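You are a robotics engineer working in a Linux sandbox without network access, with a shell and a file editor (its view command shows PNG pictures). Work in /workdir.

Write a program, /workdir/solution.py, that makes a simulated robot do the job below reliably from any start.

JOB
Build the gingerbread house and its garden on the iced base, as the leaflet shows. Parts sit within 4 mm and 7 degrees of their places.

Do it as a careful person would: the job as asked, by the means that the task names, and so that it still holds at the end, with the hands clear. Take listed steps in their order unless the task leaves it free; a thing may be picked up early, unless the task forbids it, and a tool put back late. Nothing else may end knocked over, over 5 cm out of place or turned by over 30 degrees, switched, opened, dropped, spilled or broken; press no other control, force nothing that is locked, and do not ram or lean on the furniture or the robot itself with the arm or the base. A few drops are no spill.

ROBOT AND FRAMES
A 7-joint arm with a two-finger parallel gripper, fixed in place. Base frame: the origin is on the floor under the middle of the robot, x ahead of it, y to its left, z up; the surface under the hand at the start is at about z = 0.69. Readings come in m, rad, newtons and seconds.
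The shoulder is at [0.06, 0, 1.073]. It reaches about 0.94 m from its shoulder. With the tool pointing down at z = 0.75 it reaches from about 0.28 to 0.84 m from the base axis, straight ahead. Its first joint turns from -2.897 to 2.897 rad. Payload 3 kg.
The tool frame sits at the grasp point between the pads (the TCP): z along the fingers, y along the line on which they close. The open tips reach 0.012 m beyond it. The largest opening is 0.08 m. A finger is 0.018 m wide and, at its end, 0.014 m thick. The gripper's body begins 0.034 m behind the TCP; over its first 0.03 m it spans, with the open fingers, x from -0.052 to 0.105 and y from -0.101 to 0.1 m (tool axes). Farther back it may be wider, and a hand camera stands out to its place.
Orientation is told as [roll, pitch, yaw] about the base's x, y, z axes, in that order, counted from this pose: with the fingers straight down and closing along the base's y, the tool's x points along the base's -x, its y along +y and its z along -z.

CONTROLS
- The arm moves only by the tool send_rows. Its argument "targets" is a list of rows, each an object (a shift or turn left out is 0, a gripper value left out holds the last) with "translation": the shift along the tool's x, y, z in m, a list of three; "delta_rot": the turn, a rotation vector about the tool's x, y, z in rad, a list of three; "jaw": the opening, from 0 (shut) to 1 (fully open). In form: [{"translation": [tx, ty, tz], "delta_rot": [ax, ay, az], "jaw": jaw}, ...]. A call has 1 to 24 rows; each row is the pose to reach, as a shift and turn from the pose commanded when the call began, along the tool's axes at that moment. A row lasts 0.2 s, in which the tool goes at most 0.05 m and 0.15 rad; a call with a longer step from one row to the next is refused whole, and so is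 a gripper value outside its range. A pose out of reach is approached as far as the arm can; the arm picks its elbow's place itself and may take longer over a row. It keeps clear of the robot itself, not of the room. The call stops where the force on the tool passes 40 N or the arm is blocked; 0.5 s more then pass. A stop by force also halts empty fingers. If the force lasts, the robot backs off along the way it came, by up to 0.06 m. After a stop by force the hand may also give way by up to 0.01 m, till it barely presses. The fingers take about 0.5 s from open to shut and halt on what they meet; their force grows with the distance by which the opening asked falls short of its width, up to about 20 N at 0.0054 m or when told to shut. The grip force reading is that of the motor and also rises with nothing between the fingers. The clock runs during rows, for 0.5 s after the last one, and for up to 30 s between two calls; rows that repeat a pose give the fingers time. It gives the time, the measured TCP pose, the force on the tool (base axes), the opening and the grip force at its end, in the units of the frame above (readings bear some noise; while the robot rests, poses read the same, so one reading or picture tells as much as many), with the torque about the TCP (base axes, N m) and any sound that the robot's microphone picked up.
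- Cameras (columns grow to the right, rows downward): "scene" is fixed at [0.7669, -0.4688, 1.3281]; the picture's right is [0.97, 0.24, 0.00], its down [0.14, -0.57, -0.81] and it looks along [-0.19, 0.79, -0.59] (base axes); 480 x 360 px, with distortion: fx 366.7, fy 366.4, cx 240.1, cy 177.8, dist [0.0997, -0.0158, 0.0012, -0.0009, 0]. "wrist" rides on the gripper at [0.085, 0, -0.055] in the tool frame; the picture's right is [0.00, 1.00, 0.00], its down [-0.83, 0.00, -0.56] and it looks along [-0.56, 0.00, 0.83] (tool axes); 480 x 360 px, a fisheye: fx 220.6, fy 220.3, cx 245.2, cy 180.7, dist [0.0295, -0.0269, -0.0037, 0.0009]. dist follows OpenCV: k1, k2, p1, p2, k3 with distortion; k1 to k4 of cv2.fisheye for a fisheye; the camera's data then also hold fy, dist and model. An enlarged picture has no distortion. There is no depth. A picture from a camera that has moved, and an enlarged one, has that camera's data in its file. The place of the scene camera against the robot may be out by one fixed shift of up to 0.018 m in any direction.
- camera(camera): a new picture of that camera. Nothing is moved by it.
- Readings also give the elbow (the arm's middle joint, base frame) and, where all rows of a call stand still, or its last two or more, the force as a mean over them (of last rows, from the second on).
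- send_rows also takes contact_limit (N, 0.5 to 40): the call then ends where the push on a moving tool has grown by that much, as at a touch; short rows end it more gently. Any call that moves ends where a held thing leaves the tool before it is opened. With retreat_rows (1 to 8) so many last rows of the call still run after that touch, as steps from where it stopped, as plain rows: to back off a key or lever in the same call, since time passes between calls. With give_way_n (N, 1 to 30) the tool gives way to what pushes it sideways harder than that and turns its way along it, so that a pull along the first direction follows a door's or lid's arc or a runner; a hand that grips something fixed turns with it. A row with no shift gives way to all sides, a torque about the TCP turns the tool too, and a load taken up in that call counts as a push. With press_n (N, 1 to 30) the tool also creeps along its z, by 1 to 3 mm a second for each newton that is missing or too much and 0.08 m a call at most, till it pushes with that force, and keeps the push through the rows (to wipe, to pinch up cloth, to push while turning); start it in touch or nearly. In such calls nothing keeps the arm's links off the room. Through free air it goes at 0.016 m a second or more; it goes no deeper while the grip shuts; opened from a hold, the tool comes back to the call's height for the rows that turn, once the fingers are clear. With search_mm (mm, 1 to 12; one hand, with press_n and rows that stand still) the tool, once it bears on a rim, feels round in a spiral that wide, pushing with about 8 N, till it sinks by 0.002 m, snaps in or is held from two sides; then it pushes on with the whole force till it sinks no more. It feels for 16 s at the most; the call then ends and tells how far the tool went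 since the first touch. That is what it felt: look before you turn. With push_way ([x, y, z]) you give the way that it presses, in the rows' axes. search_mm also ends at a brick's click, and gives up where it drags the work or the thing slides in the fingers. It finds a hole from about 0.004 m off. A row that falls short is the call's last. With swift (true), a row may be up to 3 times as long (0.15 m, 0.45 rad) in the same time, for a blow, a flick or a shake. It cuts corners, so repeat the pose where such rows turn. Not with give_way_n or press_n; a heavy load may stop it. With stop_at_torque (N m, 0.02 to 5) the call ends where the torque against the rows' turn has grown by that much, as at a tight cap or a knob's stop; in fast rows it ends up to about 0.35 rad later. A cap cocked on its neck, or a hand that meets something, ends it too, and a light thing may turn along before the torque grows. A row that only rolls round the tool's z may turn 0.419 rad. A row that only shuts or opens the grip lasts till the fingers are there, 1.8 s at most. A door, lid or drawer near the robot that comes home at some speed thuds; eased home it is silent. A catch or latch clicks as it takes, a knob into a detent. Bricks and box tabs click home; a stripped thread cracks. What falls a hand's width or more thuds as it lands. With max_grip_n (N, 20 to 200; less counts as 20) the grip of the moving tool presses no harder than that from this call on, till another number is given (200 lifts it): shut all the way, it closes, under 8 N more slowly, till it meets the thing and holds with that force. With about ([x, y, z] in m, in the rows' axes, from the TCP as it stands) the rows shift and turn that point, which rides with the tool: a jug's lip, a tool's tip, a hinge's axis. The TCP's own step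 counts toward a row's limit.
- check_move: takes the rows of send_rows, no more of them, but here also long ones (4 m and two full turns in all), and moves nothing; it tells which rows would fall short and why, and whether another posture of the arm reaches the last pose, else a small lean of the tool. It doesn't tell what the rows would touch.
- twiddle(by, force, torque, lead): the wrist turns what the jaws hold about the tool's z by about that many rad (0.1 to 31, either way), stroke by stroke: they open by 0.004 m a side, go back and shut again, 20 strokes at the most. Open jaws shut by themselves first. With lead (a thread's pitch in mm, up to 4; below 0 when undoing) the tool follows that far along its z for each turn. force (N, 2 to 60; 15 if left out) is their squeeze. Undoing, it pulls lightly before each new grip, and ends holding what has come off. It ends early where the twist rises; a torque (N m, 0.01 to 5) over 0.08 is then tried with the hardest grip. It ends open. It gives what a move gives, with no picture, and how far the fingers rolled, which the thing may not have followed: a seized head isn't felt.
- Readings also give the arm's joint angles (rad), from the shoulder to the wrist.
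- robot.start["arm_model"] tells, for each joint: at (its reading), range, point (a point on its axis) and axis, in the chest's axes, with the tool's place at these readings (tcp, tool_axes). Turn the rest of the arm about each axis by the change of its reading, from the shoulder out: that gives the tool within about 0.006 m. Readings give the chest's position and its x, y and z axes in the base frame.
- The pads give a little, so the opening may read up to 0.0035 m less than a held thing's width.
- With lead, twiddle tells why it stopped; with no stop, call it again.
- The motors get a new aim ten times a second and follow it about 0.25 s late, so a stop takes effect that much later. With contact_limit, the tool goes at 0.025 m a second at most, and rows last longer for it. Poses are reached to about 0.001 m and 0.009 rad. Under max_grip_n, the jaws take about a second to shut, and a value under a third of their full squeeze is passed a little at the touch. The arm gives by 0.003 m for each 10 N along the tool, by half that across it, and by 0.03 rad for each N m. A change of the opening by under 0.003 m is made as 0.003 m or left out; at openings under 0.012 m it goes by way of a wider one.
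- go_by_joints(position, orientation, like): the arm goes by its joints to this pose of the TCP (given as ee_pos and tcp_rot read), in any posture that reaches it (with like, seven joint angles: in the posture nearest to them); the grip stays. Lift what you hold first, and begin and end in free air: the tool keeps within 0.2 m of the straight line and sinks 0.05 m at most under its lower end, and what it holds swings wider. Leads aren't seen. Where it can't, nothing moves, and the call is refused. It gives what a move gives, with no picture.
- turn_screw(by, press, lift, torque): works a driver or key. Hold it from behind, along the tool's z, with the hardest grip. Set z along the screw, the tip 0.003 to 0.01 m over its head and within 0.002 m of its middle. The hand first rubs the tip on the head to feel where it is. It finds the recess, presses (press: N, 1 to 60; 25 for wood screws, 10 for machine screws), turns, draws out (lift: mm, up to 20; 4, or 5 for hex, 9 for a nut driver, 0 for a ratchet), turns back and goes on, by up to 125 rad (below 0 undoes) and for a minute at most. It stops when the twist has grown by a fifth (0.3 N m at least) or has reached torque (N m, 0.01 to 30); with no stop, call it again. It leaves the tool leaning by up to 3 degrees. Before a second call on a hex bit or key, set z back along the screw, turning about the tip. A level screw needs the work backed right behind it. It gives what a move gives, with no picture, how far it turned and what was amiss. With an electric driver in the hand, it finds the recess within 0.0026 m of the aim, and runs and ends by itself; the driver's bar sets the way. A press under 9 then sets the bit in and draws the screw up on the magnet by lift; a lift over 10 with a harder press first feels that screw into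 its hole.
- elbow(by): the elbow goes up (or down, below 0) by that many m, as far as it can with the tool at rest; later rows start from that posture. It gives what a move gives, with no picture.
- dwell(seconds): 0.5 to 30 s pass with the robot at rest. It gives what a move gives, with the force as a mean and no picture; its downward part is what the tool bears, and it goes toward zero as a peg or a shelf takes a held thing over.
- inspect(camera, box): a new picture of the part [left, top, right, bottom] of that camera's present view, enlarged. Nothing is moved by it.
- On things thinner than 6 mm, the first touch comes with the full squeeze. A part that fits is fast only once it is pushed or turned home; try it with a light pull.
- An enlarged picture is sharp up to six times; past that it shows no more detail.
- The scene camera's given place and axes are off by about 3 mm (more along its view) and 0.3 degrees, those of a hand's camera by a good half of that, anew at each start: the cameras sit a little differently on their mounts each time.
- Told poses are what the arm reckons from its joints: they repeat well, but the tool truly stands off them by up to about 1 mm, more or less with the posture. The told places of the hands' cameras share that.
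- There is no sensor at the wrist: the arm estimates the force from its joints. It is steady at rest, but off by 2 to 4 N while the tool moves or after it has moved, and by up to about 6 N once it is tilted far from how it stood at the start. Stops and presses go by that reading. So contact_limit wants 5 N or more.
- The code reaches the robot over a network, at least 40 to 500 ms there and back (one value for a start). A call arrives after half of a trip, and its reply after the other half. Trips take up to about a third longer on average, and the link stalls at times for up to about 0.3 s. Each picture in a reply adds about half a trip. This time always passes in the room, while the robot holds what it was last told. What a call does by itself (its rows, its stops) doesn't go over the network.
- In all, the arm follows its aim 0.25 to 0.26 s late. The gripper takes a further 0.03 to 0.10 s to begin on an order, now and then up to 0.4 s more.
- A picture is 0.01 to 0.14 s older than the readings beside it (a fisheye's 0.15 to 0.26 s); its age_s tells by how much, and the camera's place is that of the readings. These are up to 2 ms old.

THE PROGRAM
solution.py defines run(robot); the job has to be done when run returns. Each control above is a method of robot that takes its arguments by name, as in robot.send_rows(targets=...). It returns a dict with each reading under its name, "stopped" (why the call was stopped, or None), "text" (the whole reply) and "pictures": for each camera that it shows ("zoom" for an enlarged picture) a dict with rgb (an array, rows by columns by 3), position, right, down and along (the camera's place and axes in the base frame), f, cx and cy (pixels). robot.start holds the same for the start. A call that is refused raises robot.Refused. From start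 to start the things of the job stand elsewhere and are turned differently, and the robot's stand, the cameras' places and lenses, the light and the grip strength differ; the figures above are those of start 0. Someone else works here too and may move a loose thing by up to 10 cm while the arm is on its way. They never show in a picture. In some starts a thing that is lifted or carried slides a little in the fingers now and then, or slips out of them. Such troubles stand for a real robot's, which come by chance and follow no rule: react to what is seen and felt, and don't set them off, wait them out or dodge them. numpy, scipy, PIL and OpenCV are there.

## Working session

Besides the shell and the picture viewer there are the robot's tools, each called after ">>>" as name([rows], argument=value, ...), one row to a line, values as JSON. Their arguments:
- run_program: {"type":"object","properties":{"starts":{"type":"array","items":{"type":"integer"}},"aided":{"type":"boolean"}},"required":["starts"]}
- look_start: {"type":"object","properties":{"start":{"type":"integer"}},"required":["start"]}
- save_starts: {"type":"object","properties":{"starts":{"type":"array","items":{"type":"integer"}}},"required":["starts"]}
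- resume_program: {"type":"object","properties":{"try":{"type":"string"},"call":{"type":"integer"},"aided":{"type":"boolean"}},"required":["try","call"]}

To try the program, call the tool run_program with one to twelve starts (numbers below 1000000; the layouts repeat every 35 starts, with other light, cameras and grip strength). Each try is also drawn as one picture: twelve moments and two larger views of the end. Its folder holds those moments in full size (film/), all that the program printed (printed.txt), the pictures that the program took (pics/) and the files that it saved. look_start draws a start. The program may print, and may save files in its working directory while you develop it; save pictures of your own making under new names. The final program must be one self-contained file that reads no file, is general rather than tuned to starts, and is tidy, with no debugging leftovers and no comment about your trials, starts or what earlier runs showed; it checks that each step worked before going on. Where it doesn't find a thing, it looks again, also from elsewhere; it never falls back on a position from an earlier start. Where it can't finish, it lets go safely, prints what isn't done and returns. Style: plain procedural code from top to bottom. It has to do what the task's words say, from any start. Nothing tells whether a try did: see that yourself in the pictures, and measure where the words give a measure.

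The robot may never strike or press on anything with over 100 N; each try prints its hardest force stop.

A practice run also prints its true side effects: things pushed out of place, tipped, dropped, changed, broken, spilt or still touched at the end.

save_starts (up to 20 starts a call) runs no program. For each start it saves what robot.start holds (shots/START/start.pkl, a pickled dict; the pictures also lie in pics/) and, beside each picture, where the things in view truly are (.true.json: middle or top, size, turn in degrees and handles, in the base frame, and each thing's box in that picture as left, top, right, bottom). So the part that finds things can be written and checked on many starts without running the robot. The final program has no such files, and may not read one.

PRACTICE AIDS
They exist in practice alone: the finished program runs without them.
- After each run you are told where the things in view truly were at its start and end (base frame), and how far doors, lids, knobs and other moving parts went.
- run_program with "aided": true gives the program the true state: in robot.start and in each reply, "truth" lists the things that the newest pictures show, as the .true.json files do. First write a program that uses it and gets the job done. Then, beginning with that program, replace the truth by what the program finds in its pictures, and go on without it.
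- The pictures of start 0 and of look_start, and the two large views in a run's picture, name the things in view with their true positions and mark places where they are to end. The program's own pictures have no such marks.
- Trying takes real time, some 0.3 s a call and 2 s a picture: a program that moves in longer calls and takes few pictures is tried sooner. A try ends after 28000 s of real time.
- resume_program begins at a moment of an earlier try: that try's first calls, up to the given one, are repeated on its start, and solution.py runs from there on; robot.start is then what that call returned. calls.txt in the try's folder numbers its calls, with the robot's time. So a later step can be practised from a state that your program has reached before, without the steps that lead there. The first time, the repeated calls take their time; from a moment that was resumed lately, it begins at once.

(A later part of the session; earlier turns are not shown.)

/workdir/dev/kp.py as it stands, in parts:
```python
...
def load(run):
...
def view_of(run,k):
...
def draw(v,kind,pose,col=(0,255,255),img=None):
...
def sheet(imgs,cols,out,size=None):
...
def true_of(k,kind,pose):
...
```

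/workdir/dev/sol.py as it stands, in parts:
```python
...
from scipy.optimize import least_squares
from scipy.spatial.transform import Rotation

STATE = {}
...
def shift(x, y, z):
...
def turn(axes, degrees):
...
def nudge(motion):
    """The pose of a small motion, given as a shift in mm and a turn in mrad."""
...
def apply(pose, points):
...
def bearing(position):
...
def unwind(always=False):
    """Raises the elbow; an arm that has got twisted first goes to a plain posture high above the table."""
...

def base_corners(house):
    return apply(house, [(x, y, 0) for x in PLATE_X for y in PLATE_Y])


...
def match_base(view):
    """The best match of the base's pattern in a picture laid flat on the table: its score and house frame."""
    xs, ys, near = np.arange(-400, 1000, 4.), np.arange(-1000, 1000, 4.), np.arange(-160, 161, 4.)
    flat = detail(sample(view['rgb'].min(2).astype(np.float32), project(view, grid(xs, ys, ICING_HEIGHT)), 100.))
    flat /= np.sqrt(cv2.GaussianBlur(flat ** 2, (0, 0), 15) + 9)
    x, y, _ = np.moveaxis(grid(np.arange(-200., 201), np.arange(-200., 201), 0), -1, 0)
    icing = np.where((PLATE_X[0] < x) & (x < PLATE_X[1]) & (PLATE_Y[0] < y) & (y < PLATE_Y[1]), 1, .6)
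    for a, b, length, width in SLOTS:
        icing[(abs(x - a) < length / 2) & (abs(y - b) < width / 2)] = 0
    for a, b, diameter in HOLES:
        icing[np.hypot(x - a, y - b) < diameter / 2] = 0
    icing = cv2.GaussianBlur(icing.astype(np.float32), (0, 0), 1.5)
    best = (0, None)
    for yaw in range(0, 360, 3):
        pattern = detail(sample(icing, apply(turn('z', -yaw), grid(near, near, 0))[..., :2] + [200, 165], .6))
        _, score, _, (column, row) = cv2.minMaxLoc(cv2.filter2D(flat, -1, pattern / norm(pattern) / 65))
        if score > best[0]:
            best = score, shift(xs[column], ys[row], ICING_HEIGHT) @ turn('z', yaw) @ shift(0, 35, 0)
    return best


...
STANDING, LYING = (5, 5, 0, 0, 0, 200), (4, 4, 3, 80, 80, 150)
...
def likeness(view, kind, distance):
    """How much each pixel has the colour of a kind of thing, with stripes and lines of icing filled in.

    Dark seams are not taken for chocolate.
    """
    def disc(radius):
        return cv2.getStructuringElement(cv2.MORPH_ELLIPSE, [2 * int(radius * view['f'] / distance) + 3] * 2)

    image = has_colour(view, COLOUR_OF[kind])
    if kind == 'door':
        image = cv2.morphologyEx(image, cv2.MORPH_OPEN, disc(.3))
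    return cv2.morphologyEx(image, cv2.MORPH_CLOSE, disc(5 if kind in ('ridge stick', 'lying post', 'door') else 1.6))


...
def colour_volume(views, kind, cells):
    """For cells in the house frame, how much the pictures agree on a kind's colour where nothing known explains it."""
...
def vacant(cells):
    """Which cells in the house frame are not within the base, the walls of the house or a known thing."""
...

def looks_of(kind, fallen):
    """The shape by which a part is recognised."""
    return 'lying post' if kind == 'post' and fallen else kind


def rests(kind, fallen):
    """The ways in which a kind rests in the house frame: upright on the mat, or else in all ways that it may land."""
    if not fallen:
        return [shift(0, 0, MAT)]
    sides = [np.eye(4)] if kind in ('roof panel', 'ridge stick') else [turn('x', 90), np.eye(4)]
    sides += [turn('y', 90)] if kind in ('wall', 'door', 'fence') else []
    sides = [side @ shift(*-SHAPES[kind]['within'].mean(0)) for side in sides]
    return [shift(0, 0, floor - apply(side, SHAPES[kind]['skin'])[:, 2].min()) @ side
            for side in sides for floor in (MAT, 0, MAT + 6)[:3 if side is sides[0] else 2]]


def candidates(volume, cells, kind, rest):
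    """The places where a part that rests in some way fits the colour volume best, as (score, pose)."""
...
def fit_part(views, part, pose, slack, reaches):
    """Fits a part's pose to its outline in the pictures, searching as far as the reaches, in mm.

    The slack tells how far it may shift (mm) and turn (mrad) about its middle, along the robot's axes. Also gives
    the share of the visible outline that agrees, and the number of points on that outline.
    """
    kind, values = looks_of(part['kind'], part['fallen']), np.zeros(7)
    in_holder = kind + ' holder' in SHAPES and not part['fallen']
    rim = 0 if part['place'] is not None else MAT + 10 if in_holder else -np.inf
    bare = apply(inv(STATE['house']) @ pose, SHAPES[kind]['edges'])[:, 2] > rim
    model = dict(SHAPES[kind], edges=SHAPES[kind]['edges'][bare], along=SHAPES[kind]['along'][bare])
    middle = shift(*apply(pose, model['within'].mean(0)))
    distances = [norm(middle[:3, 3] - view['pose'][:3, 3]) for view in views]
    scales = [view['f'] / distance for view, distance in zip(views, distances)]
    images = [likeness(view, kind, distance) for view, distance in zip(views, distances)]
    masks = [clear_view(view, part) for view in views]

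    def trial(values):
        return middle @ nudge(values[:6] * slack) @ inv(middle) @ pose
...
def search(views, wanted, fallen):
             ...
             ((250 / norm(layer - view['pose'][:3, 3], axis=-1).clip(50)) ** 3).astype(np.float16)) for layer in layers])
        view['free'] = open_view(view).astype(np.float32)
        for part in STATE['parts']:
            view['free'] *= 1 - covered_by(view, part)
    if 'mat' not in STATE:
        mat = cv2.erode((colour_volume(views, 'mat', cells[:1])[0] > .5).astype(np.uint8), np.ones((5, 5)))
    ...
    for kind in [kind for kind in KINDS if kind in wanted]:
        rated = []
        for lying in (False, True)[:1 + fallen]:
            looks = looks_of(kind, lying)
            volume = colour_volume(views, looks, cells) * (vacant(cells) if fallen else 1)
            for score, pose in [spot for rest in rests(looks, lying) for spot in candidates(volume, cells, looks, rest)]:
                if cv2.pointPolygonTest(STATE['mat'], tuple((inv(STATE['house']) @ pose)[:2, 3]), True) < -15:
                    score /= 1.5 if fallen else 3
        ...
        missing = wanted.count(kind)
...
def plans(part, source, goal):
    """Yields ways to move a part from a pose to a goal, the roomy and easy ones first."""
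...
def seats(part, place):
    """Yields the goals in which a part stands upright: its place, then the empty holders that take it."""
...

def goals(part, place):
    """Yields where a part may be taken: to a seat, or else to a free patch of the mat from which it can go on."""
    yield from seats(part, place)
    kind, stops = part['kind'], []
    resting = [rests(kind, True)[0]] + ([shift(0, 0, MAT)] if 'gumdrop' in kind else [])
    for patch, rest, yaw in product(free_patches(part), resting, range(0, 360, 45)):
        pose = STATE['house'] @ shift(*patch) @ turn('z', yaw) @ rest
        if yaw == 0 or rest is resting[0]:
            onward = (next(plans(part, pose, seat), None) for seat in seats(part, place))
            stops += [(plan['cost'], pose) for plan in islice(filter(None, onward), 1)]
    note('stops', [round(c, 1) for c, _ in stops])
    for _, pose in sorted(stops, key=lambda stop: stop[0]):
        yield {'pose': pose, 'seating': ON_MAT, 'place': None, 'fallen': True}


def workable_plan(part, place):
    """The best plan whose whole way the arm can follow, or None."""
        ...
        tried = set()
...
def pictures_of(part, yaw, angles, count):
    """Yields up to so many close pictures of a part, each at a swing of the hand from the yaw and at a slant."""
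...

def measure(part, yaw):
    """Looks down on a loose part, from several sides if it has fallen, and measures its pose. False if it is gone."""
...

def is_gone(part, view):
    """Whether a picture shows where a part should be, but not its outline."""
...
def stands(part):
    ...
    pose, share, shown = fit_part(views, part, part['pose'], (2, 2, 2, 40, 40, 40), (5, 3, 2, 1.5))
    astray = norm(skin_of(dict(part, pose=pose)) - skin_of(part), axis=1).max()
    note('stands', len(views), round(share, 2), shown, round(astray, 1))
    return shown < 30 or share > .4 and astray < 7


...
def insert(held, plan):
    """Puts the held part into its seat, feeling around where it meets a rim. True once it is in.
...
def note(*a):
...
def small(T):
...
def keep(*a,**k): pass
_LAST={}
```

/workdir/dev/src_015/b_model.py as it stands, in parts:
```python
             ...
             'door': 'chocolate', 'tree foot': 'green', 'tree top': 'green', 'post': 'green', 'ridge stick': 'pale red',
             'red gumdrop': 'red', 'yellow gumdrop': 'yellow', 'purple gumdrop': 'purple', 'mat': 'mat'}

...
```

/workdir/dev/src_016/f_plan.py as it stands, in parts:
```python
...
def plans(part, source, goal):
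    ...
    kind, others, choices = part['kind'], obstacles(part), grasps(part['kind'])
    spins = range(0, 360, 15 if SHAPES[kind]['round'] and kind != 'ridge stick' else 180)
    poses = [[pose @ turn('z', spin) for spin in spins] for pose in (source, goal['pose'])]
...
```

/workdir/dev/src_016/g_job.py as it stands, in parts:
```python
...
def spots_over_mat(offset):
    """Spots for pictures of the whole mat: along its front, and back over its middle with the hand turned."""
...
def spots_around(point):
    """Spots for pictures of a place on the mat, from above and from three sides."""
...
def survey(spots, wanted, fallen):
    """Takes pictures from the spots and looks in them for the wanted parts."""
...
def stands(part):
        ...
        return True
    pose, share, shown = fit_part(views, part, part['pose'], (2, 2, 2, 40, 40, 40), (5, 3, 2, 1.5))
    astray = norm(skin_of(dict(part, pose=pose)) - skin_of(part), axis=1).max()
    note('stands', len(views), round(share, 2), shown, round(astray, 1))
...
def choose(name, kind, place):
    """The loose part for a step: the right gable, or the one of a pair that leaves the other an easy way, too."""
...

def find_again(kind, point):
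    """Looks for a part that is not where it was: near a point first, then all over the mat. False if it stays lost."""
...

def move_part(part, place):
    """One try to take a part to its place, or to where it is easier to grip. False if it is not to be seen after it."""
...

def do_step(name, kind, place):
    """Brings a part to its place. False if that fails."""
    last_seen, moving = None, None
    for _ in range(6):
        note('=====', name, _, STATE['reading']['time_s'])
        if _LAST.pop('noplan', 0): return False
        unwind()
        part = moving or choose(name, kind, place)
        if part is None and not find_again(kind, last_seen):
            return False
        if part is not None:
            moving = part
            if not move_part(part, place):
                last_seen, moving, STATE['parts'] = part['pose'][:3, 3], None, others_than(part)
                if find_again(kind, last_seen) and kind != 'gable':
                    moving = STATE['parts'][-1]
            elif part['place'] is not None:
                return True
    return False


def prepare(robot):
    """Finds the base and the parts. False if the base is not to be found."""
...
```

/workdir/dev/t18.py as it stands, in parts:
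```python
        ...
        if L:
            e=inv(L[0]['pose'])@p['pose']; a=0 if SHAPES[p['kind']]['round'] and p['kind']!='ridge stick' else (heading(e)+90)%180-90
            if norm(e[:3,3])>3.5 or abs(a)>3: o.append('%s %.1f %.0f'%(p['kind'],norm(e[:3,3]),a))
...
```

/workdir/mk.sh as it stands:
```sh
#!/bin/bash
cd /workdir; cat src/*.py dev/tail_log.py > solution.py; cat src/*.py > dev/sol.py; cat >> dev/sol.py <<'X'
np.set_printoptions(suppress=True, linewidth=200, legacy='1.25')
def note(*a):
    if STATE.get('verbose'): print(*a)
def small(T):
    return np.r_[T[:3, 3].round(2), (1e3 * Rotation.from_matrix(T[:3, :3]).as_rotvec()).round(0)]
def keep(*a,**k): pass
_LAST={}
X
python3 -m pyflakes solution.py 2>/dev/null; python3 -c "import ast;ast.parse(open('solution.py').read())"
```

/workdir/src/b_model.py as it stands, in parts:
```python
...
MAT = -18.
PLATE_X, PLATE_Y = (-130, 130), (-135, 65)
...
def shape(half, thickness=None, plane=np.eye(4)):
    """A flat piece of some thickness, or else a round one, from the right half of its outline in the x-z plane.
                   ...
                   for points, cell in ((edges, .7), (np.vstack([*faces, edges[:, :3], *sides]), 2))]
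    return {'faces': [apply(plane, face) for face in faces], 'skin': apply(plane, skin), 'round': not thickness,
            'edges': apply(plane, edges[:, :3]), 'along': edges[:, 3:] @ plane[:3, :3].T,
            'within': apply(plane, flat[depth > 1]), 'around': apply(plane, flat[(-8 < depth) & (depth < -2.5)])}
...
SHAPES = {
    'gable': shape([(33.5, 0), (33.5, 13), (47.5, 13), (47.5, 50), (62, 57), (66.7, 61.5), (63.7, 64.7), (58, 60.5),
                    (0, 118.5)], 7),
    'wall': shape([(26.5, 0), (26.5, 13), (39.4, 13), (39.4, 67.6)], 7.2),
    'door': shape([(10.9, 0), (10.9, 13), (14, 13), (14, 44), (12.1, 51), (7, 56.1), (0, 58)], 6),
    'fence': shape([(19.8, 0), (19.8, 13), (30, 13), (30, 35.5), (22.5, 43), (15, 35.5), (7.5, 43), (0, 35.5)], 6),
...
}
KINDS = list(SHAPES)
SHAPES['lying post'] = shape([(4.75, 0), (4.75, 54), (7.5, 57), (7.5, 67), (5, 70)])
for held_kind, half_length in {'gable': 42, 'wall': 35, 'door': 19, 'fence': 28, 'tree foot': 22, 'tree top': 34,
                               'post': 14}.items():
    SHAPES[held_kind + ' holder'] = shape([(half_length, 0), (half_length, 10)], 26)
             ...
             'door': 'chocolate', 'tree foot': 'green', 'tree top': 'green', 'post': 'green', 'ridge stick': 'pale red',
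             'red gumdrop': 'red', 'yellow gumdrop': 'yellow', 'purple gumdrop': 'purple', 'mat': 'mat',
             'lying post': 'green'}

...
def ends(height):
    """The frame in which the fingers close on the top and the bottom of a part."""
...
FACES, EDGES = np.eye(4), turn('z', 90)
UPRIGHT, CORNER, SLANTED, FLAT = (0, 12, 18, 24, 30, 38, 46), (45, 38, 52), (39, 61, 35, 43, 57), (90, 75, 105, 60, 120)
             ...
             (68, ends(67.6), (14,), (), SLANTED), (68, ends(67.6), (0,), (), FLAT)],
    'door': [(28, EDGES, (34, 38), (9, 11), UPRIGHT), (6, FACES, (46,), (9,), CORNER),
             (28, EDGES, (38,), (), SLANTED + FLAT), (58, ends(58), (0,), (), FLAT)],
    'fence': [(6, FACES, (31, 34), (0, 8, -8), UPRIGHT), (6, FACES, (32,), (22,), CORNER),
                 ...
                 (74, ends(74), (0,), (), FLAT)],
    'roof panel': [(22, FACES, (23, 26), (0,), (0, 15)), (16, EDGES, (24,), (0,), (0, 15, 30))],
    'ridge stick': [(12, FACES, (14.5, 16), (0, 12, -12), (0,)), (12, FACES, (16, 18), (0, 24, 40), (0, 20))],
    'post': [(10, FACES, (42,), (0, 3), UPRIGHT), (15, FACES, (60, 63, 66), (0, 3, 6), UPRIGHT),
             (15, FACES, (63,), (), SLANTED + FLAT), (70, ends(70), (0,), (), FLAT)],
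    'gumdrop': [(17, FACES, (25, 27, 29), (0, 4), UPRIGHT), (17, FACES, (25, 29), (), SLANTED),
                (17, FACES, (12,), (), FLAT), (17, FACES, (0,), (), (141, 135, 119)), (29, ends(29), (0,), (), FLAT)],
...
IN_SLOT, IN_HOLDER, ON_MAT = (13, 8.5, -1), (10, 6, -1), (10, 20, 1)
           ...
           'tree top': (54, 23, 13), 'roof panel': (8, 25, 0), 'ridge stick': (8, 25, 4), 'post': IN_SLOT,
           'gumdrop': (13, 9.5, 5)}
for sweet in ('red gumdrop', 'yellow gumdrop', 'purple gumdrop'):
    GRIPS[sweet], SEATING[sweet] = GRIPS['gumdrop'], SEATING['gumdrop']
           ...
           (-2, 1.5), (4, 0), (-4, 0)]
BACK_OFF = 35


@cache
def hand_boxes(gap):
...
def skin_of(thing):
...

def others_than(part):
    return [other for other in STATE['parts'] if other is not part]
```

```bash
cd /workdir; python3 - <<'X'
def sub(path, *pairs):
    s=open(path).read()
    for a,b in pairs:
        assert s.count(a)==1,(path,a,s.count(a))
        s=s.replace(a,b)
    open(path,'w').write(s)
def between(path,a,b):
    s=open(path).read(); return s[s.index(a):s.index(b)]
sub('src/a_core.py',("from scipy.spatial.transform","from scipy.spatial import KDTree\nfrom scipy.spatial.transform"))
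sub('src/b_model.py',
 ("SHAPES['lying post'] = shape([(4.75, 0), (4.75, 54), (7.5, 57), (7.5, 67), (5, 70)])\n",""),
 ("'mat': 'mat',\n             'lying post': 'green'}","'mat': 'mat'}"),
 ("(28, EDGES, (34, 38), (9, 11), UPRIGHT)","(28, EDGES, (31, 34, 38), (9, 11), UPRIGHT)"),
 ("(28, EDGES, (38,), (), SLANTED + FLAT)","(28, EDGES, (38, 29, 20), (), SLANTED + FLAT)"),
 ("(22, FACES, (23, 26), (0,), (0, 15))","(22, FACES, (22.5, 26), (0,), (0, 15))"),
 ("(15, FACES, (60, 63, 66), (0, 3, 6), UPRIGHT),\n             (15, FACES, (63,), (), SLANTED + FLAT), (70, ends(70), (0,), (), FLAT)],","(15, FACES, (60, 63, 66), (0, 3, 6), UPRIGHT)],"),
 ("(17, FACES, (25, 27, 29), (0, 4), UPRIGHT)","(17, FACES, (22, 24, 27), (0, 4), UPRIGHT)"),
 ("'gumdrop': (13, 9.5, 5)}","'gumdrop': (13, 10, 7)}"),
 ("BACK_OFF = 35\n","BACK_OFF = 35\n# Free places near the rim of the icing, where a gumdrop that was picked up lying can be stood up for a new grip.\nLEDGES = [(-112, -95), (112, -95), (0, -120)]\n"),
 ("def others_than(part):","""def astray(part, pose):
    \"\"\"How far a part's surface is from where it would be in another pose.\"\"\"
    return KDTree(skin_of(dict(part, pose=pose))).query(skin_of(part))[0].max()


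def others_than(part):"""))
sub('src/e_find.py',
 ("('ridge stick', 'lying post', 'door')","('ridge stick', 'door')"),
 (between('src/e_find.py',"def looks_of(","def rests("),""),
 ("""    if not fallen:
        return [shift(0, 0, MAT)]""","""    if not fallen or kind == 'post':
        return [shift(0, 0, MAT)]"""),
 ("""    kind, values = looks_of(part['kind'], part['fallen']), np.zeros(7)
    in_holder = kind + ' holder' in SHAPES and not part['fallen']
    rim = 0 if part['place'] is not None else MAT + 10 if in_holder else -np.inf
    bare = apply(inv(STATE['house']) @ pose, SHAPES[kind]['edges'])[:, 2] > rim
""","""    kind, values = part['kind'], np.zeros(7)
    x, y, z = apply(inv(STATE['house']) @ pose, SHAPES[kind]['edges']).T
    in_holder = kind + ' holder' in SHAPES and not part['fallen']
    bare = z > np.where(on_plate(x, y), -1 if part['fallen'] else 0, MAT + 10 if in_holder else -np.inf)
"""),
 ("""            looks = looks_of(kind, lying)
            volume = colour_volume(views, looks, cells) * (vacant(cells) if fallen else 1)
            for score, pose in [spot for rest in rests(looks, lying) for spot in candidates(volume, cells, looks, rest)]:
""","""            for score, pose in [spot for rest in rests(kind, lying) for spot in candidates(volume, cells, kind, rest)]:
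"""),
 ("""        rated = []
""","""        rated, volume = [], colour_volume(views, kind, cells) * (vacant(cells) if fallen else 1)
"""))
sub('src/d_base.py',
 ("def base_corners(house):","""def on_plate(x, y):
    return (PLATE_X[0] < x) & (x < PLATE_X[1]) & (PLATE_Y[0] < y) & (y < PLATE_Y[1])


def base_corners(house):"""),
 ("np.where((PLATE_X[0] < x) & (x < PLATE_X[1]) & (PLATE_Y[0] < y) & (y < PLATE_Y[1]), 1, .6)","np.where(on_plate(x, y), 1, .6)"))
sub('src/f_plan.py',
 (between('src/f_plan.py',"def goals(","def workable_plan("),'''def goals(part, place):
    """Yields where a part may be taken: to a seat, or else to a free place from which it can go on with a new grip."""
    yield from seats(part, place)
    kind, stops = part['kind'], []
    poses = [shift(*patch) @ turn('z', yaw) @ rests(kind, True)[0]
             for patch in free_patches(part) for yaw in range(0, 360, 45)]
    for pose in poses + [shift(x, y, 0) for x, y in LEDGES if 'gumdrop' in kind]:
        onward = (next(plans(part, STATE['house'] @ pose, seat), None) for seat in seats(part, place))
        stops += [(plan['cost'], STATE['house'] @ pose) for plan in islice(filter(None, onward), 1)]
    note('stops', [round(c, 1) for c, _ in stops])
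    for _, pose in sorted(stops, key=lambda stop: stop[0]):
        yield {'pose': pose, 'seating': ON_MAT, 'place': None, 'fallen': True}


'''))
sub('src/g_job.py',
 (between('src/g_job.py',"def measure(","def is_gone("),'''def look_alikes(part):
    """The poses of a fallen part that are easily mistaken for its own: slid along the stick, or end for end."""
    if part['kind'] == 'ridge stick':
        return [part['pose'] @ shift(x, 0, 0) for x in range(-40, 41, 10)]
    middle = shift(*SHAPES[part['kind']]['within'].mean(0))
    return [part['pose'] @ middle @ turn('y', flip) @ inv(middle)
            for flip in (0, 180)[:1 + (abs(part['pose'][2, 2]) < .5)]]


def level(part):
    """Takes a fallen part that is measured to lie nearly flat on the mat or the icing to lie just so."""
    pose = part['pose']
    if SHAPES[part['kind']]['round'] and part['kind'] != 'ridge stick':
        pose = pose @ turn('z', np.degrees(np.arctan2(-pose[2, 0], pose[2, 1])))
    axis, middle = abs(pose[2, :3]).argmax(), shift(*skin_of(part).mean(0))
    tilt = np.cross(pose[:3, axis] * np.sign(pose[2, axis]), (0, 0, 1))
    part['pose'] = middle @ nudge([0, 0, 0, *1000 * tilt]) @ inv(middle) @ pose if norm(tilt) < .08 else pose
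    for floor in (MAT, 0):
        above = skin_of(part)[:, 2].min() - STATE['house'][2, 3] - floor
        if abs(above) < 3.5:
            part['pose'] = shift(0, 0, -above) @ part['pose']


def measure(part, yaw):
    """Looks down on a loose part, from several sides if it has fallen, and measures its pose. False if it is gone."""
    if part['fallen']:
        views = list(pictures_of(part, yaw, ((-80, 25), (80, 25), (0, 25), (0, 0), (-40, 25), (40, 25)), 4))
        guesses, slack = look_alikes(part), LYING
    else:
        views = list(pictures_of(part, yaw, ((0, 0), (40, 0), (-40, 0)), 1))
        guesses, slack = [part['pose']], STANDING
    for view in views: keep('look', view, kind=part['kind'], pose=part['pose'], fallen=part['fallen'])
    if not views:
        return False
    fits = [fit_part(views, part, guess, slack, (6, 4, 2.5, 1.5, 1)) for guess in guesses]
    note('look', len(views), [round(f[1], 2) for f in fits], small(inv(part['pose']) @ max(fits, key=lambda fit: fit[1])[0]))
    part['pose'], share, _ = max(fits, key=lambda fit: fit[1])
    if part['fallen']:
        level(part)
    return share > .45


'''),
 ("""    astray = norm(skin_of(dict(part, pose=pose)) - skin_of(part), axis=1).max()
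    note('stands', len(views), round(share, 2), shown, round(astray, 1))
    return shown < 30 or share > .4 and astray < 7
""","""    note('stands', len(views), round(share, 2), shown, round(astray(part, pose), 1))
    return shown < 30 or share > .5 and astray(part, pose) < 4
"""))
X
./mk.sh
cat > dev/t25.py <<'X'
import sys,time; sys.path.insert(0,'/workdir/dev')
from kp import *
import sol, itertools, collections
# shares of the checks on recorded pictures
R=collections.defaultdict(list)
def own(k):
    c=[p for p in k['parts'] if p['kind']==k['kind']]; pose=k.get('pose',k.get('target'))
    return min(c,key=lambda p:norm(p['pose']-pose))
for run in sys.argv[2:]:
    run=run.rstrip('/').split('/')[-1]; K=load(run)
    for (lab,kind),g in itertools.groupby(K,lambda k:(k['label'],k.get('kind'))):
        g=list(g)
        if lab not in sys.argv[1].split(',') : continue
        V=[view_of(run,x) for x in g]; k=g[-1]; part=own(k)
        if lab=='after':
            if part['place'] is None: continue
            pose,share,shown=fit_part(V,part,part['pose'],(2,2,2,40,40,40),(5,3,2,1.5)); R[lab,kind].append('%.2f/%.1f'%(share,astray(part,pose)))
        if lab=='pregrasp':
            _,share,shown=fit_part(V[-1:],part,part['pose'],(2,2,0,0,0,20),(3,2,1.5)); R[lab,kind].append('%.2f'%share+('*' if part.get('fallen') else ''))
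        if lab=='look' and not part.get('fallen'):
            pose,share,shown=fit_part(V[-1:],part,k['pose'],STANDING,(6,4,2.5,1.5,1)); r=true_of(k,kind,pose)
            e=pose[:3,:3].T@r[0] if r else [0,0]
            R[lab,kind].append('%.2f'%share+('(%.1f %.1f)'%tuple(e[:2]) if norm(e[:2])>1.5 else ''))
for (lab,kind),v in sorted(R.items()): print(lab,kind,len(v),' '.join(sorted(v)[:9]), ('| worst '+' '.join(sorted(v,key=lambda s:-float(s.split('/')[1]))[:5])) if lab=='after' else ' '.join(x for x in sorted(v)[9:] if '(' in x))
X
python3 dev/t25.py after runs/016_* & python3 dev/t25.py pregrasp,look runs/016_* > /tmp/o2.txt; wait; cat /tmp/o2.txt
```

```text
after fence 9 0.95/1.8 0.96/0.6 0.96/0.6 0.96/1.0 0.96/1.1 0.96/1.1 0.97/0.7 0.98/0.9 0.98/1.5 | worst 0.95/1.8 0.98/1.5 0.96/1.1 0.96/1.1 0.96/1.0
after gable 12 0.98/0.8 0.98/0.9 0.98/1.2 0.98/1.2 0.99/0.7 0.99/0.7 0.99/0.9 0.99/1.3 1.00/0.5 | worst 0.99/1.3 1.00/1.2 0.98/1.2 0.98/1.2 0.99/0.9
after post 8 0.94/2.4 0.94/4.2 0.94/4.8 0.96/0.7 0.96/1.8 0.97/1.0 0.97/2.0 0.97/2.0 | worst 0.94/4.8 0.94/4.2 0.94/2.4 0.97/2.0 0.97/2.0
after purple gumdrop 5 0.41/6.1 0.94/3.1 0.96/2.7 0.96/3.1 0.97/4.0 | worst 0.41/6.1 0.97/4.0 0.96/3.1 0.94/3.1 0.96/2.7
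after red gumdrop 5 0.91/4.2 0.94/2.5 0.94/4.4 0.95/3.9 0.95/5.3 | worst 0.95/5.3 0.94/4.4 0.91/4.2 0.95/3.9 0.94/2.5
after ridge stick 4 0.03/7.7 0.06/27.2 0.62/1.1 0.73/1.3 | worst 0.06/27.2 0.03/7.7 0.73/1.3 0.62/1.1
after roof panel 10 0.24/9.8 0.68/4.6 0.83/1.8 0.87/1.2 0.90/1.7 0.92/0.9 0.95/1.7 0.98/1.1 0.98/1.9 | worst 0.24/9.8 0.68/4.6 0.98/1.9 0.83/1.8 0.95/1.7
after tree foot 12 0.93/2.1 0.94/0.5 0.94/0.7 0.94/0.8 0.95/1.2 0.96/0.4 0.96/0.8 0.96/1.2 0.97/1.0 | worst 0.93/2.1 0.97/1.3 0.98/1.3 0.96/1.2 0.97/1.2
after tree top 11 0.95/0.6 0.96/1.7 0.97/1.2 0.97/1.3 0.97/2.1 0.98/0.4 0.98/0.7 0.98/0.9 0.98/1.0 | worst 0.97/2.1 0.96/1.7 0.98/1.4 0.97/1.3 0.97/1.2
after wall 9 0.80/1.0 0.87/1.1 0.88/0.8 0.90/0.8 0.91/0.9 0.94/1.8 0.94/3.9 0.96/1.4 0.99/1.3 | worst 0.94/3.9 0.94/1.8 0.96/1.4 0.99/1.3 0.87/1.1
after yellow gumdrop 4 0.88/3.2 0.93/4.2 0.94/3.5 0.97/2.4 | worst 0.93/4.2 0.94/3.5 0.88/3.2 0.97/2.4
look door 9 0.00(120.1 135.2) 0.00(196.9 91.7) 0.00(21.4 86.1) 0.72 0.77 0.81 0.85 0.85 0.89 
look fence 15 0.06(-101.8 231.2) 0.43(-166.8 -77.3) 0.81 0.89 0.95 0.95 0.96 0.96 0.97 
look gable 12 0.94 0.98 0.99 1.00 1.00 1.00 1.00 1.00 1.00 1.00(1.6 -0.3)
look post 12 0.97 0.97(-1.4 1.0) 0.98 0.98 0.98 0.98(-0.4 1.5) 0.98(-1.7 0.2) 0.99 0.99 
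look purple gumdrop 6 0.96 0.98 0.98 0.98 0.98 0.98 
look red gumdrop 6 0.82 0.91 0.98 0.98 0.98 0.98 
look ridge stick 8 0.00 0.00 0.70 0.71 0.72 0.73 0.73 0.73 
look roof panel 15 0.76(0.1 -1.9) 0.99 1.00 1.00 1.00 1.00 1.00 1.00 1.00 
look tree foot 12 0.98 0.98 0.98 0.98 0.98 0.98 0.99 0.99 0.99 
look tree top 13 0.97 0.97 0.98 0.98(-1.6 0.3) 0.99 0.99 0.99 0.99 0.99 0.99(-2.4 1.0) 0.99(0.4 -1.5)
look wall 11 0.99 0.99 0.99 0.99 0.99 0.99 0.99 0.99 0.99 
look yellow gumdrop 8 0.95 0.98 0.98 0.98 0.98 0.98 0.98 0.98 
pregrasp door 6 0.85 0.85 0.88 0.89 0.90 0.91 
pregrasp fence 16 0.88* 0.91 0.92 0.92 0.93 0.93 0.94 0.94 0.94 
pregrasp gable 12 0.96 0.96 0.96 0.97 0.97 0.98 0.99 0.99 0.99 
pregrasp post 12 0.60 0.77 0.81 0.86 0.87 0.89 0.93 0.95 0.96 
pregrasp purple gumdrop 19 0.75* 0.78* 0.80* 0.90* 0.91* 0.92 0.92 0.93* 0.94 
pregrasp red gumdrop 10 0.58 0.86* 0.87 0.87* 0.89 0.93 0.94* 0.97 0.98* 
pregrasp ridge stick 11 0.45* 0.61* 0.77 0.77* 0.79 0.80 0.81 0.82* 0.84 
pregrasp roof panel 25 0.83 0.86* 0.90* 0.95 0.95 0.95* 0.96* 0.99 0.99 
pregrasp tree foot 12 0.95 0.95 0.96 0.97 0.97 0.98 0.98 0.99 0.99 
pregrasp tree top 13 0.94 0.96 0.97 0.97 0.98 0.98 0.99 0.99 0.99 
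pregrasp wall 12 0.96 0.96 0.96 0.97 0.97 0.97 0.98 0.99 0.99 
pregrasp yellow gumdrop 20 0.61 0.65 0.68 0.72 0.83* 0.85* 0.87 0.94* 0.96* 
```

```bash
cd /workdir; cat > dev/t26.py <<'X'
import sys,time; sys.path.insert(0,'/workdir/dev')
from kp import *
import sol, itertools, collections
def own(k):
    c=[p for p in k['parts'] if p['kind']==k['kind']]; pose=k.get('pose',k.get('target'))
    return min(c,key=lambda p:norm(p['pose']-pose))
ims=[]
for run in sys.argv[1:]:
    run=run.rstrip('/').split('/')[-1]; K=load(run)
    for (lab,kind),g in itertools.groupby(K,lambda k:(k['label'],k.get('kind'))):
        g=list(g)
        if lab!='after' or not('gum' in kind or kind=='post') or g[0]['place'] is None: continue
        V=[view_of(run,x) for x in g]; k=g[-1]; part=own(k); o=[]
        for slack in ((2,2,2,40,40,40),(1,1,2,20,20,0)):
            pose,share,shown=fit_part(V,part,part['pose'],slack,(5,3,2,1.5))
            o.append('%s %.2f %.1f'%(small(inv(part['pose'])@pose).round(1),share,astray(part,pose)))
        r=[true_of(x,kind,part['pose']) for x in g]; r=[x for x in r if x and norm(x[0])<20]
        d=[(v['pose'][:3,3]-part['pose'][:3,3]) for v in V]
        print(run[4:],kind[:6],*o,'true',r and (r[0][0].round(1),r[0][1]['tilt']),'angle',np.degrees(np.arccos(d[0]@d[-1]/norm(d[0])/norm(d[-1]))).round(),[round(norm(x)) for x in d])
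        if astray(part,pose)>2.5: ims+=[draw(v,kind,part['pose']) for v in V]
sheet(ims[:12],6,'/tmp/a.png',260)
X
python3 dev/t26.py runs/016_start{16,17,2,7}
```

```text
start16 red gu [   3.1   -3.6    1.  -159.  -150.   -72. ] 0.95 5.3 [   2.7   -2.9    0.8 -130.  -125.    -0. ] 0.95 4.5 true (array([ 0.5, -1.3, -0.4]), 0) angle 23.0 [158, 156]
start16 purple [  5.3  -0.9   2.8  47.  -47.  -21. ] 0.41 6.1 [  1.3   3.3  -5.5  91.  108.    0. ] 0.47 6.8 true [] angle 24.0 [228, 156]
start16 post [  3.1  -3.7   0.4 -64.  -39.   29. ] 0.94 4.8 [  2.3  -3.    0.3 -53.  -27.   -0. ] 0.93 3.8 true (array([ 0.6, -0.6,  0.2]), 0) angle 19.0 [228, 194]
start17 red gu [  -2.8   -3.     0.3 -146.   147.    14. ] 0.94 4.4 [  -1.4   -2.5    0.3 -110.    73.     0. ] 0.92 3.1 true (array([ 0.2, -0.7, -0.7]), 0) angle 27.0 [188, 154]
start17 yellow [  -2.    -2.4   -0.4 -110.   110.    -5. ] 0.88 3.2 [ -1.5  -1.6  -0.9 -82.   90.   -0. ] 0.94 2.1 true [] angle 25.0 [229, 226]
start17 purple [  -2.    -3.2    0.1 -138.    89.   -26. ] 0.97 4.0 [  -1.8   -2.8   -0.2 -119.    90.    -0. ] 0.97 3.4 true (array([-0.2, -0.5, -0.8]), 0) angle 24.0 [228, 156]
start17 post [-1.4  1.3  1.4 15.  12.   1. ] 0.94 2.4 [-1.   1.3  1.3 14.   6.  -0. ] 0.94 2.1 true (array([-0.1,  0.5, -0.1]), 0) angle 19.0 [229, 194]
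start2 red gu [ -1.9  -0.6   0.5 -29.  123.   14. ] 0.94 2.5 [ -1.   -0.9   0.4 -46.   79.   -0. ] 0.95 1.7 true (array([ 0.2, -1.7, -0.4]), 0) angle 25.0 [188, 185]
start2 yellow [  -1.    -2.    -0.3 -116.    70.    56. ] 0.97 2.4 [  -1.5   -2.1   -0.3 -120.    91.    -0. ] 0.94 2.6 true [] angle 25.0 [229, 226]
start2 purple [  -1.5   -2.1   -0.2 -125.    68.   -12. ] 0.96 2.7 [ -1.4  -1.6  -0.  -96.   61.    0. ] 0.98 2.2 true (array([ 0.1, -0.2, -0.5]), 0) angle 24.0 [228, 156]
start2 post [  3.7  -1.8   0.  -40.  -59.   37. ] 0.94 4.2 [  3.2  -1.4  -0.1 -32.  -51.    0. ] 0.92 3.5 true (array([-0.9, -0.5,  0.2]), 0) angle 19.0 [228, 193]
start2 post [ -1.9   0.    0.2   6.   29.  -29. ] 0.97 2.0 [-1.8  0.2  0.4  9.  27.  -0. ] 0.97 1.9 true (array([-0.7, -0.5,  0.1]), 0) angle 19.0 [199, 193]
start7 red gu [  -1.4   -3.2    1.3 -142.    83.    34. ] 0.91 4.2 [  -1.    -2.7    1.4 -119.    59.     0. ] 0.89 3.7 true (array([-0.3, -1. , -0.5]), 0) angle 26.0 [188, 155]
start7 yellow [  -2.7   -3.     0.2 -123.   140.     3. ] 0.93 4.2 [ -1.3  -2.1   0.3 -82.   70.    0. ] 0.90 2.7 true [] angle 25.0 [188, 226]
start7 purple [ -1.8   2.4  -0.2 113.  100.  -25. ] 0.96 3.1 [-1.4  2.  -0.2 98.  78.   0. ] 0.94 2.6 true [] angle 23.0 [158, 155]
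start7 post [ -0.9   0.    0.2  -6.    6.  -16. ] 0.97 1.0 [-1.   0.9  0.2  9.   9.   0. ] 0.97 1.4 true (array([-0.2, -0.1,  0. ]), 0) angle 19.0 [229, 193]
start7 post [ -0.6  -0.1   0.2  -2.   13.  -32. ] 0.96 0.7 [ 0.   0.   0.1 -1.   4.   0. ] 0.98 0.3 true (array([-0.1, -0.1, -0. ]), 0) angle 19.0 [199, 194]
```

View /tmp/a.png

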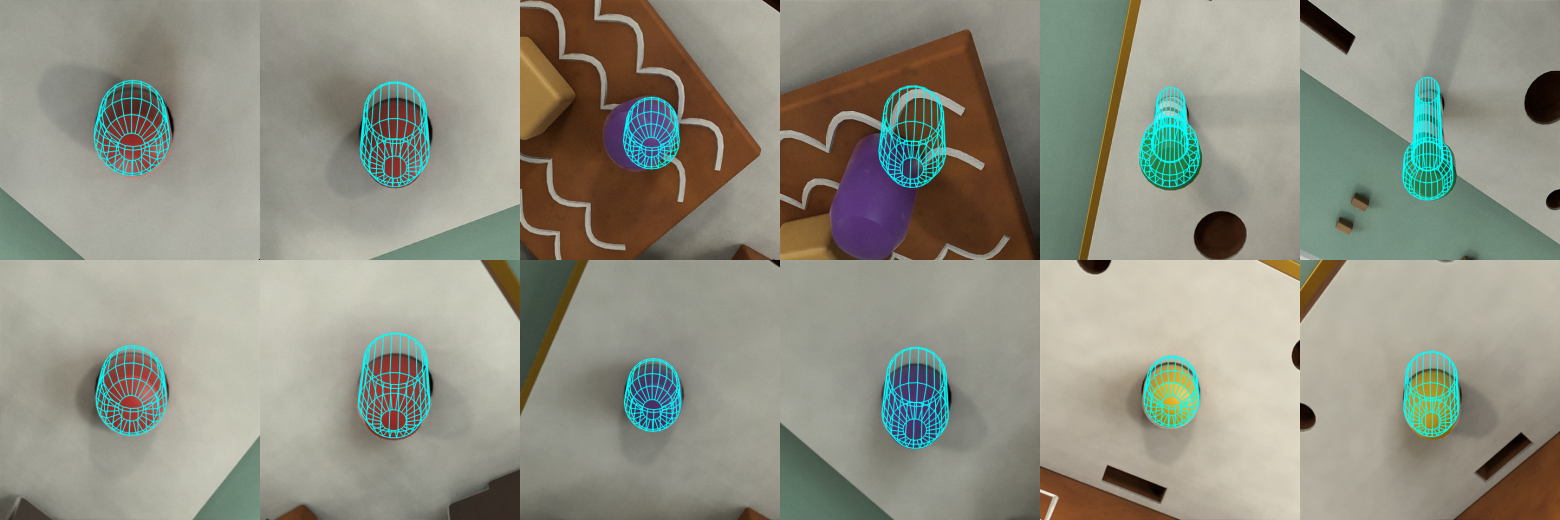

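```bash
cd /workdir; cat > dev/ed.py <<'X'
def sub(path, *pairs):
    path='/workdir/src/'+path if '/' not in path else path
    s=open(path).read()
    for a,b in pairs:
        if isinstance(a,tuple):
            assert s.count(a[0])==1,(path,a,s.count(a[0])); i=s.index(a[0]); a=s[i:s.index(a[1],i)] if a[1] else s[i:]
        assert s.count(a)==1,(path,a,s.count(a))
        s=s.replace(a,b)
    open(path,'w').write(s)
X
cd dev; python3 - <<'X'
from ed import *
sub('b_model.py',
 ("'round': not thickness,\n","\n"),
 ("KINDS = list(SHAPES)\n","KINDS = list(SHAPES)\nGUMDROPS = ['red gumdrop', 'yellow gumdrop', 'purple gumdrop']\nROUND = GUMDROPS + ['post']\n"),
 ("for sweet in ('red gumdrop', 'yellow gumdrop', 'purple gumdrop'):","for sweet in GUMDROPS:"),
 ("'skin': apply(plane, skin), \n","'skin': apply(plane, skin),\n"))
sub('f_plan.py',
 ("15 if SHAPES[kind]['round'] and kind != 'ridge stick' else 180","15 if kind in ROUND else 180"),
 ("if 'gumdrop' in kind]","if kind in GUMDROPS]"))
sub('g_job.py',
 ("if SHAPES[part['kind']]['round'] and part['kind'] != 'ridge stick':","if part['kind'] in ROUND:"),
 ("    pose, share, shown = fit_part(views, part, part['pose'], (2, 2, 2, 40, 40, 40), (5, 3, 2, 1.5))\n",
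  "    slack = [2] * 3 + [0 if part['kind'] in ROUND else 40] * 3\n    pose, share, shown = fit_part(views, part, part['pose'], slack, (5, 3, 2, 1.5))\n"),
 (("def find_again(","def move_part("),'''def find_again(kind, place, point):
    """Looks for a part that was last seen at a point: in its place, near the point, then all over the mat.

    Gives the part, or None.
    """
    known = len(STATE['parts'])
    part = {'kind': kind, 'pose': STATE['house'] @ place, 'place': None, 'fallen': True}
    unwind()
    if point is not None and norm((point - part['pose'][:3, 3])[:2]) < 60 and measure(part, bearing(point) + 45):
        STATE['parts'].append(part)
    for spots in ([] if point is None else [spots_around(point)]) + [spots_over_mat(0), spots_over_mat(40)]:
        if len(STATE['parts']) == known:
            unwind()
            survey(spots, [kind], True)
    if len(STATE['parts']) > known: note('found', (inv(STATE['house']) @ STATE['parts'][-1]['pose']).round(2)[2:3, :3], (inv(STATE['house']) @ STATE['parts'][-1]['pose']).round()[:3, 3])
    return STATE['parts'][-1] if len(STATE['parts']) > known else None


'''),
 (("def do_step(","def prepare("),'''def do_step(name, kind, place):
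    """Brings a part to its place. False if that fails."""
    part, last_seen = choose(name, kind, place), None
    for _ in range(9):
        note('=====', name, _, STATE['reading']['time_s'])
        if _LAST.pop('noplan', 0): return False
        unwind()
        if part is None:
            part = find_again(kind, place, last_seen)
            if part is None:
                return False
            part = choose(name, kind, place) if kind == 'gable' else part
        elif astray(part, STATE['house'] @ place) < 3.5:
            part.update(pose=STATE['house'] @ place, place=place, fallen=False)
        elif not move_part(part, place):
            part, last_seen, STATE['parts'] = None, part['pose'][:3, 3], others_than(part)
        if part is not None and part['place'] is not None:
            return True
    return False


'''))
X
cd ..; sed -i "s/SHAPES\[p\['kind'\]\]\['round'\] and p\['kind'\]!='ridge stick'/p['kind'] in ROUND/" dev/t18.py; sed -i "s/(2,2,2,40,40,40)/[2]*3+[0 if kind in ROUND else 40]*3/" dev/t25.py; ./mk.sh; python3 dev/t25.py after runs/016_* | grep -E "gum|post"; cat dev/t8.py; cat dev/t19.py
```

```text
after post 8 0.91/0.7 0.91/0.7 0.92/1.5 0.95/0.1 0.95/0.8 0.96/0.3 0.96/0.4 0.96/0.6 | worst 0.92/1.5 0.95/0.8 0.91/0.7 0.91/0.7 0.96/0.6
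after purple gumdrop 5 0.29/17.3 0.90/0.6 0.92/0.7 0.94/0.5 0.95/0.9 | worst 0.29/17.3 0.95/0.9 0.92/0.7 0.90/0.6 0.94/0.5
after red gumdrop 5 0.85/2.5 0.86/0.8 0.89/1.8 0.92/1.1 0.94/1.4 | worst 0.85/2.5 0.89/1.8 0.94/1.4 0.92/1.1 0.86/0.8
after yellow gumdrop 4 0.88/0.3 0.89/1.0 0.90/1.0 0.91/0.8 | worst 0.89/1.0 0.90/1.0 0.91/0.8 0.88/0.3
from kit import *
import sys,time,sol
sol.reachable=lambda *a:True
for s in map(int,sys.argv[1:]):
    H=STATE['house']=true_house(s);STATE['aim']=pose_of([450,100,950,0,0,0])
    STATE['parts']=[dict(kind=k,pose=kit_pose(H,x,y),place=None,fallen=False,pink=.4*(x==0)) for k,x,y in KIT+[('yellow gumdrop',103,-254+20)]]
    STATE['parts'][-1]['pose']=kit_pose(H,60,-285)
    STATE['holders']=[{'kind':p['kind']+' holder','pose':p['pose']} for p in STATE['parts'] if p['kind']+' holder' in SHAPES]
    board = grid(np.arange(-160, 161, 10), np.arange(0, 290, 10), 0).reshape(-1, 3)
    STATE['leaflet'] = apply(STATE['house'] @ shift(0, 135, MAT) @ turn('x', 72), board)
    for name,kind,place in STEPS:
        t0=time.time();part=choose(name,kind,place);log=[]
        sol.note=lambda *a:log.append(a)
        pl=workable_plan(part,place)
        if pl is None: print(s,name,'NO PLAN');
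        else:
            A,B=spot_of(pl['source']@pl['grasp']),spot_of(pl['pose']@pl['spin']@pl['grasp'])
            print(s,f'{name:17}',pl['width'],pl['grasp'][:3,3].round(),'tilt',round(A[4]),round(B[4]),'tw',round(A[3]-bearing(A)),round(B[3]-bearing(B)),'yawH',round(B[3]-heading(H)),'post',np.round(posture(A)),np.round(posture(B)),round(pl['cost'],1),np.round(pl['room'],1),pl['place'] is not None,round(time.time()-t0,1))
            STATE['aim']=pose_of(B)
        part['pose']=H@place;part['place']=place
from kit import *
import sys,time,sol
from scipy.spatial import cKDTree
sol.reachable=lambda *spots: all(posture(s)[1]>-36 and 240<posture(s)[0]<717 for s in spots)
rng=np.random.default_rng(int(sys.argv[1])); N=int(sys.argv[2])
for n in map(int,sys.argv[3:]):
  name,kind,place=STEPS[n]
  for trial in range(N):
    s=int(rng.integers(20));H=STATE['house']=true_house(s);STATE['aim']=pose_of([450,100,950,0,0,0])
    STATE['parts']=[dict(kind=k,pose=kit_pose(H,x,y),place=None,fallen=False,pink=.4*(x==0)) for k,x,y in KIT+[('yellow gumdrop',60,-285)]]
    STATE['holders']=[{'kind':p['kind']+' holder','pose':p['pose']} for p in STATE['parts'] if p['kind']+' holder' in SHAPES]
    STATE['mat']=np.array([[-420,-235],[420,-235],[420,140],[-420,140]],np.float32)[:,None]
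    board = grid(np.arange(-160, 161, 10), np.arange(0, 290, 10), 0).reshape(-1, 3)
    STATE['leaflet'] = apply(STATE['house'] @ shift(0, 135, MAT) @ turn('x', 72), board)
    for _,k,p in STEPS[:n+1]:
        part=[q for q in STATE['parts'] if q['kind']==k and q['place'] is None][0]
        if _!=name: part['pose']=H@p;part['place']=p
    src=(inv(H)@part['pose'])[:3,3]; tree=cKDTree(obstacles(part))
    R=rests(kind,True)
    while True:
        t=rng.random(); xy=src[:2]*t+place[:2,3]*(1-t)+rng.normal(0,25,2)
        on=abs(xy[0])<130 and -135<xy[1]<65
        r=rng.choice([0]*6+list(range(3,len(R),2)))+on
        part['pose']=H@shift(*xy,0)@turn('z',rng.random()*360)@R[r]; part['fallen']=True
        sk=skin_of(part); hs=apply(inv(H),sk)
        inside=(abs(hs[:,0])<131)&(hs[:,1]>-136)&(hs[:,1]<66)
        up=sk[hs[:,2]>hs[:,2].min()+2]
        if (inside.all() if on else not inside.any()) and tree.query(up)[0].min()>1.5 and not (n>3 and abs(xy).max()<45): break
    o=[];t0=time.time()
    for hop in range(4):
        pl=workable_plan(part,place)
        if pl is None: o.append('NO PLAN');break
        A,B=spot_of(pl['source']@pl['grasp']),spot_of(pl['pose']@pl['spin']@pl['grasp'])
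        o.append('w%d t%d>%d c%.0f %s'%(pl['width'],A[4],B[4],pl['cost'],'FINAL' if pl['place'] is not None else ('mat%s'%(inv(H)@pl['pose'])[:2,3].round() if pl['seating']==ON_MAT else 'holder')))
        part.update(pose=pl['pose']@pl['spin'],fallen=pl['fallen'])
        if pl['place'] is not None: break
    print(name,s,xy.round(),'rest',r,' | '.join(o),'%.0fs'%(time.time()-t0),flush=True)
```

```bash
cd /workdir/dev; sed -i "s/\[\[-420,-235\],\[420,-235\],\[420,140\],\[-420,140\]\]/[[-408,-222],[411,-222],[411,138],[-408,138]]/" t19.py; sed -i "s/r=rng.choice(\[0\]\*6+list(range(3,len(R),2)))+on/r=rng.choice([0]*4+list(range(3,len(R),2)))+on/" t19.py; (timeout 550 python3 t19.py 1 14 4 11 > /tmp/o1.txt 2>&1 &  timeout 550 python3 t19.py 2 8 13 17 > /tmp/o2.txt 2>&1; wait); cat /tmp/o1.txt /tmp/o2.txt
```

```text
door 9 [-187.   70.] rest 0 w58 t0>0 c24 mat[-311.   40.] | w28 t28>28 c5 mat[-311.   40.] | w28 t28>28 c5 mat[-311.   40.] | w28 t28>28 c5 mat[-311.   40.] 59s
door 17 [-155.   91.] rest 0 w28 t0>0 c14 mat[-291.   20.] | w28 t50>-39 c25 holder | w28 t29>29 c21 FINAL 15s
door 17 [-92.  12.] rest 6 NO PLAN 11s
door 4 [-161.  101.] rest 0 NO PLAN 13s
door 19 [-153.   54.] rest 3 w28 t-18>-18 c8 holder | NO PLAN 11s
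door 3 [-171.   84.] rest 3 w28 t29>29 c20 FINAL 1s
door 7 [-175.   86.] rest 5 NO PLAN 10s
door 15 [-146.   89.] rest 5 NO PLAN 8s
door 3 [-105.   24.] rest 6 NO PLAN 8s
door 5 [-166.   72.] rest 3 w28 t29>29 c23 FINAL 1s
door 16 [-191.  135.] rest 3 w28 t-12>-12 c4 holder | w28 t29>29 c20 FINAL 2s
door 15 [-172.   71.] rest 0 w28 t28>28 c6 mat[-291.   20.] | w28 t50>-39 c22 holder | w28 t29>29 c20 FINAL 11s
door 4 [-73.   2.] rest 4 NO PLAN 13s
door 16 [-66.  18.] rest 4 NO PLAN 11s
ridge stick 3 [-36. -64.] rest 1 NO PLAN 13s
ridge stick 17 [ 17. -89.] rest 1 NO PLAN 13s
ridge stick 17 [  44. -192.] rest 0 w12 t0>0 c3 FINAL 0s
ridge stick 17 [ -21. -152.] rest 0 NO PLAN 12s
ridge stick 13 [ -11. -154.] rest 0 NO PLAN 12s
ridge stick 18 [  21. -198.] rest 0 w12 t0>0 c4 FINAL 0s
ridge stick 16 [   4. -213.] rest 0 w12 t0>0 c3 FINAL 0s
ridge stick 12 [   5. -202.] rest 0 w12 t0>0 c3 FINAL 0s
ridge stick 12 [ -1. -68.] rest 1 NO PLAN 13s
ridge stick 11 [   4. -195.] rest 0 w12 t0>0 c3 FINAL 0s
ridge stick 19 [ -24. -190.] rest 0 w12 t0>0 c5 FINAL 0s
ridge stick 16 [  10. -191.] rest 0 w12 t0>0 c3 FINAL 0s
ridge stick 7 [ -15. -179.] rest 0 w12 t0>0 c4 FINAL 0s
ridge stick 0 [ -6. -82.] rest 1 NO PLAN 13s
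yellow gumdrop 16 [ -92. -181.] rest 0 w17 t0>0 c14 mat[ 331. -170.] | w17 t50>-39 c14 FINAL 109s
yellow gumdrop 16 [ -32. -102.] rest 1 w29 t-15>-15 c28 mat[ 331. -170.] | w17 t50>-39 c14 FINAL 93s
yellow gumdrop 6 [-160. -168.] rest 0 w17 t50>-39 c19 FINAL 3s
yellow gumdrop 7 [ -90. -116.] rest 4 w17 t-35>-35 c9 FINAL 4s
yellow gumdrop 15 [-203. -223.] rest 0 w17 t0>0 c16 mat[ 331. -170.] | w17 t50>-39 c14 FINAL 105s
yellow gumdrop 2 [-52. -83.] rest 1 NO PLAN 148s
```

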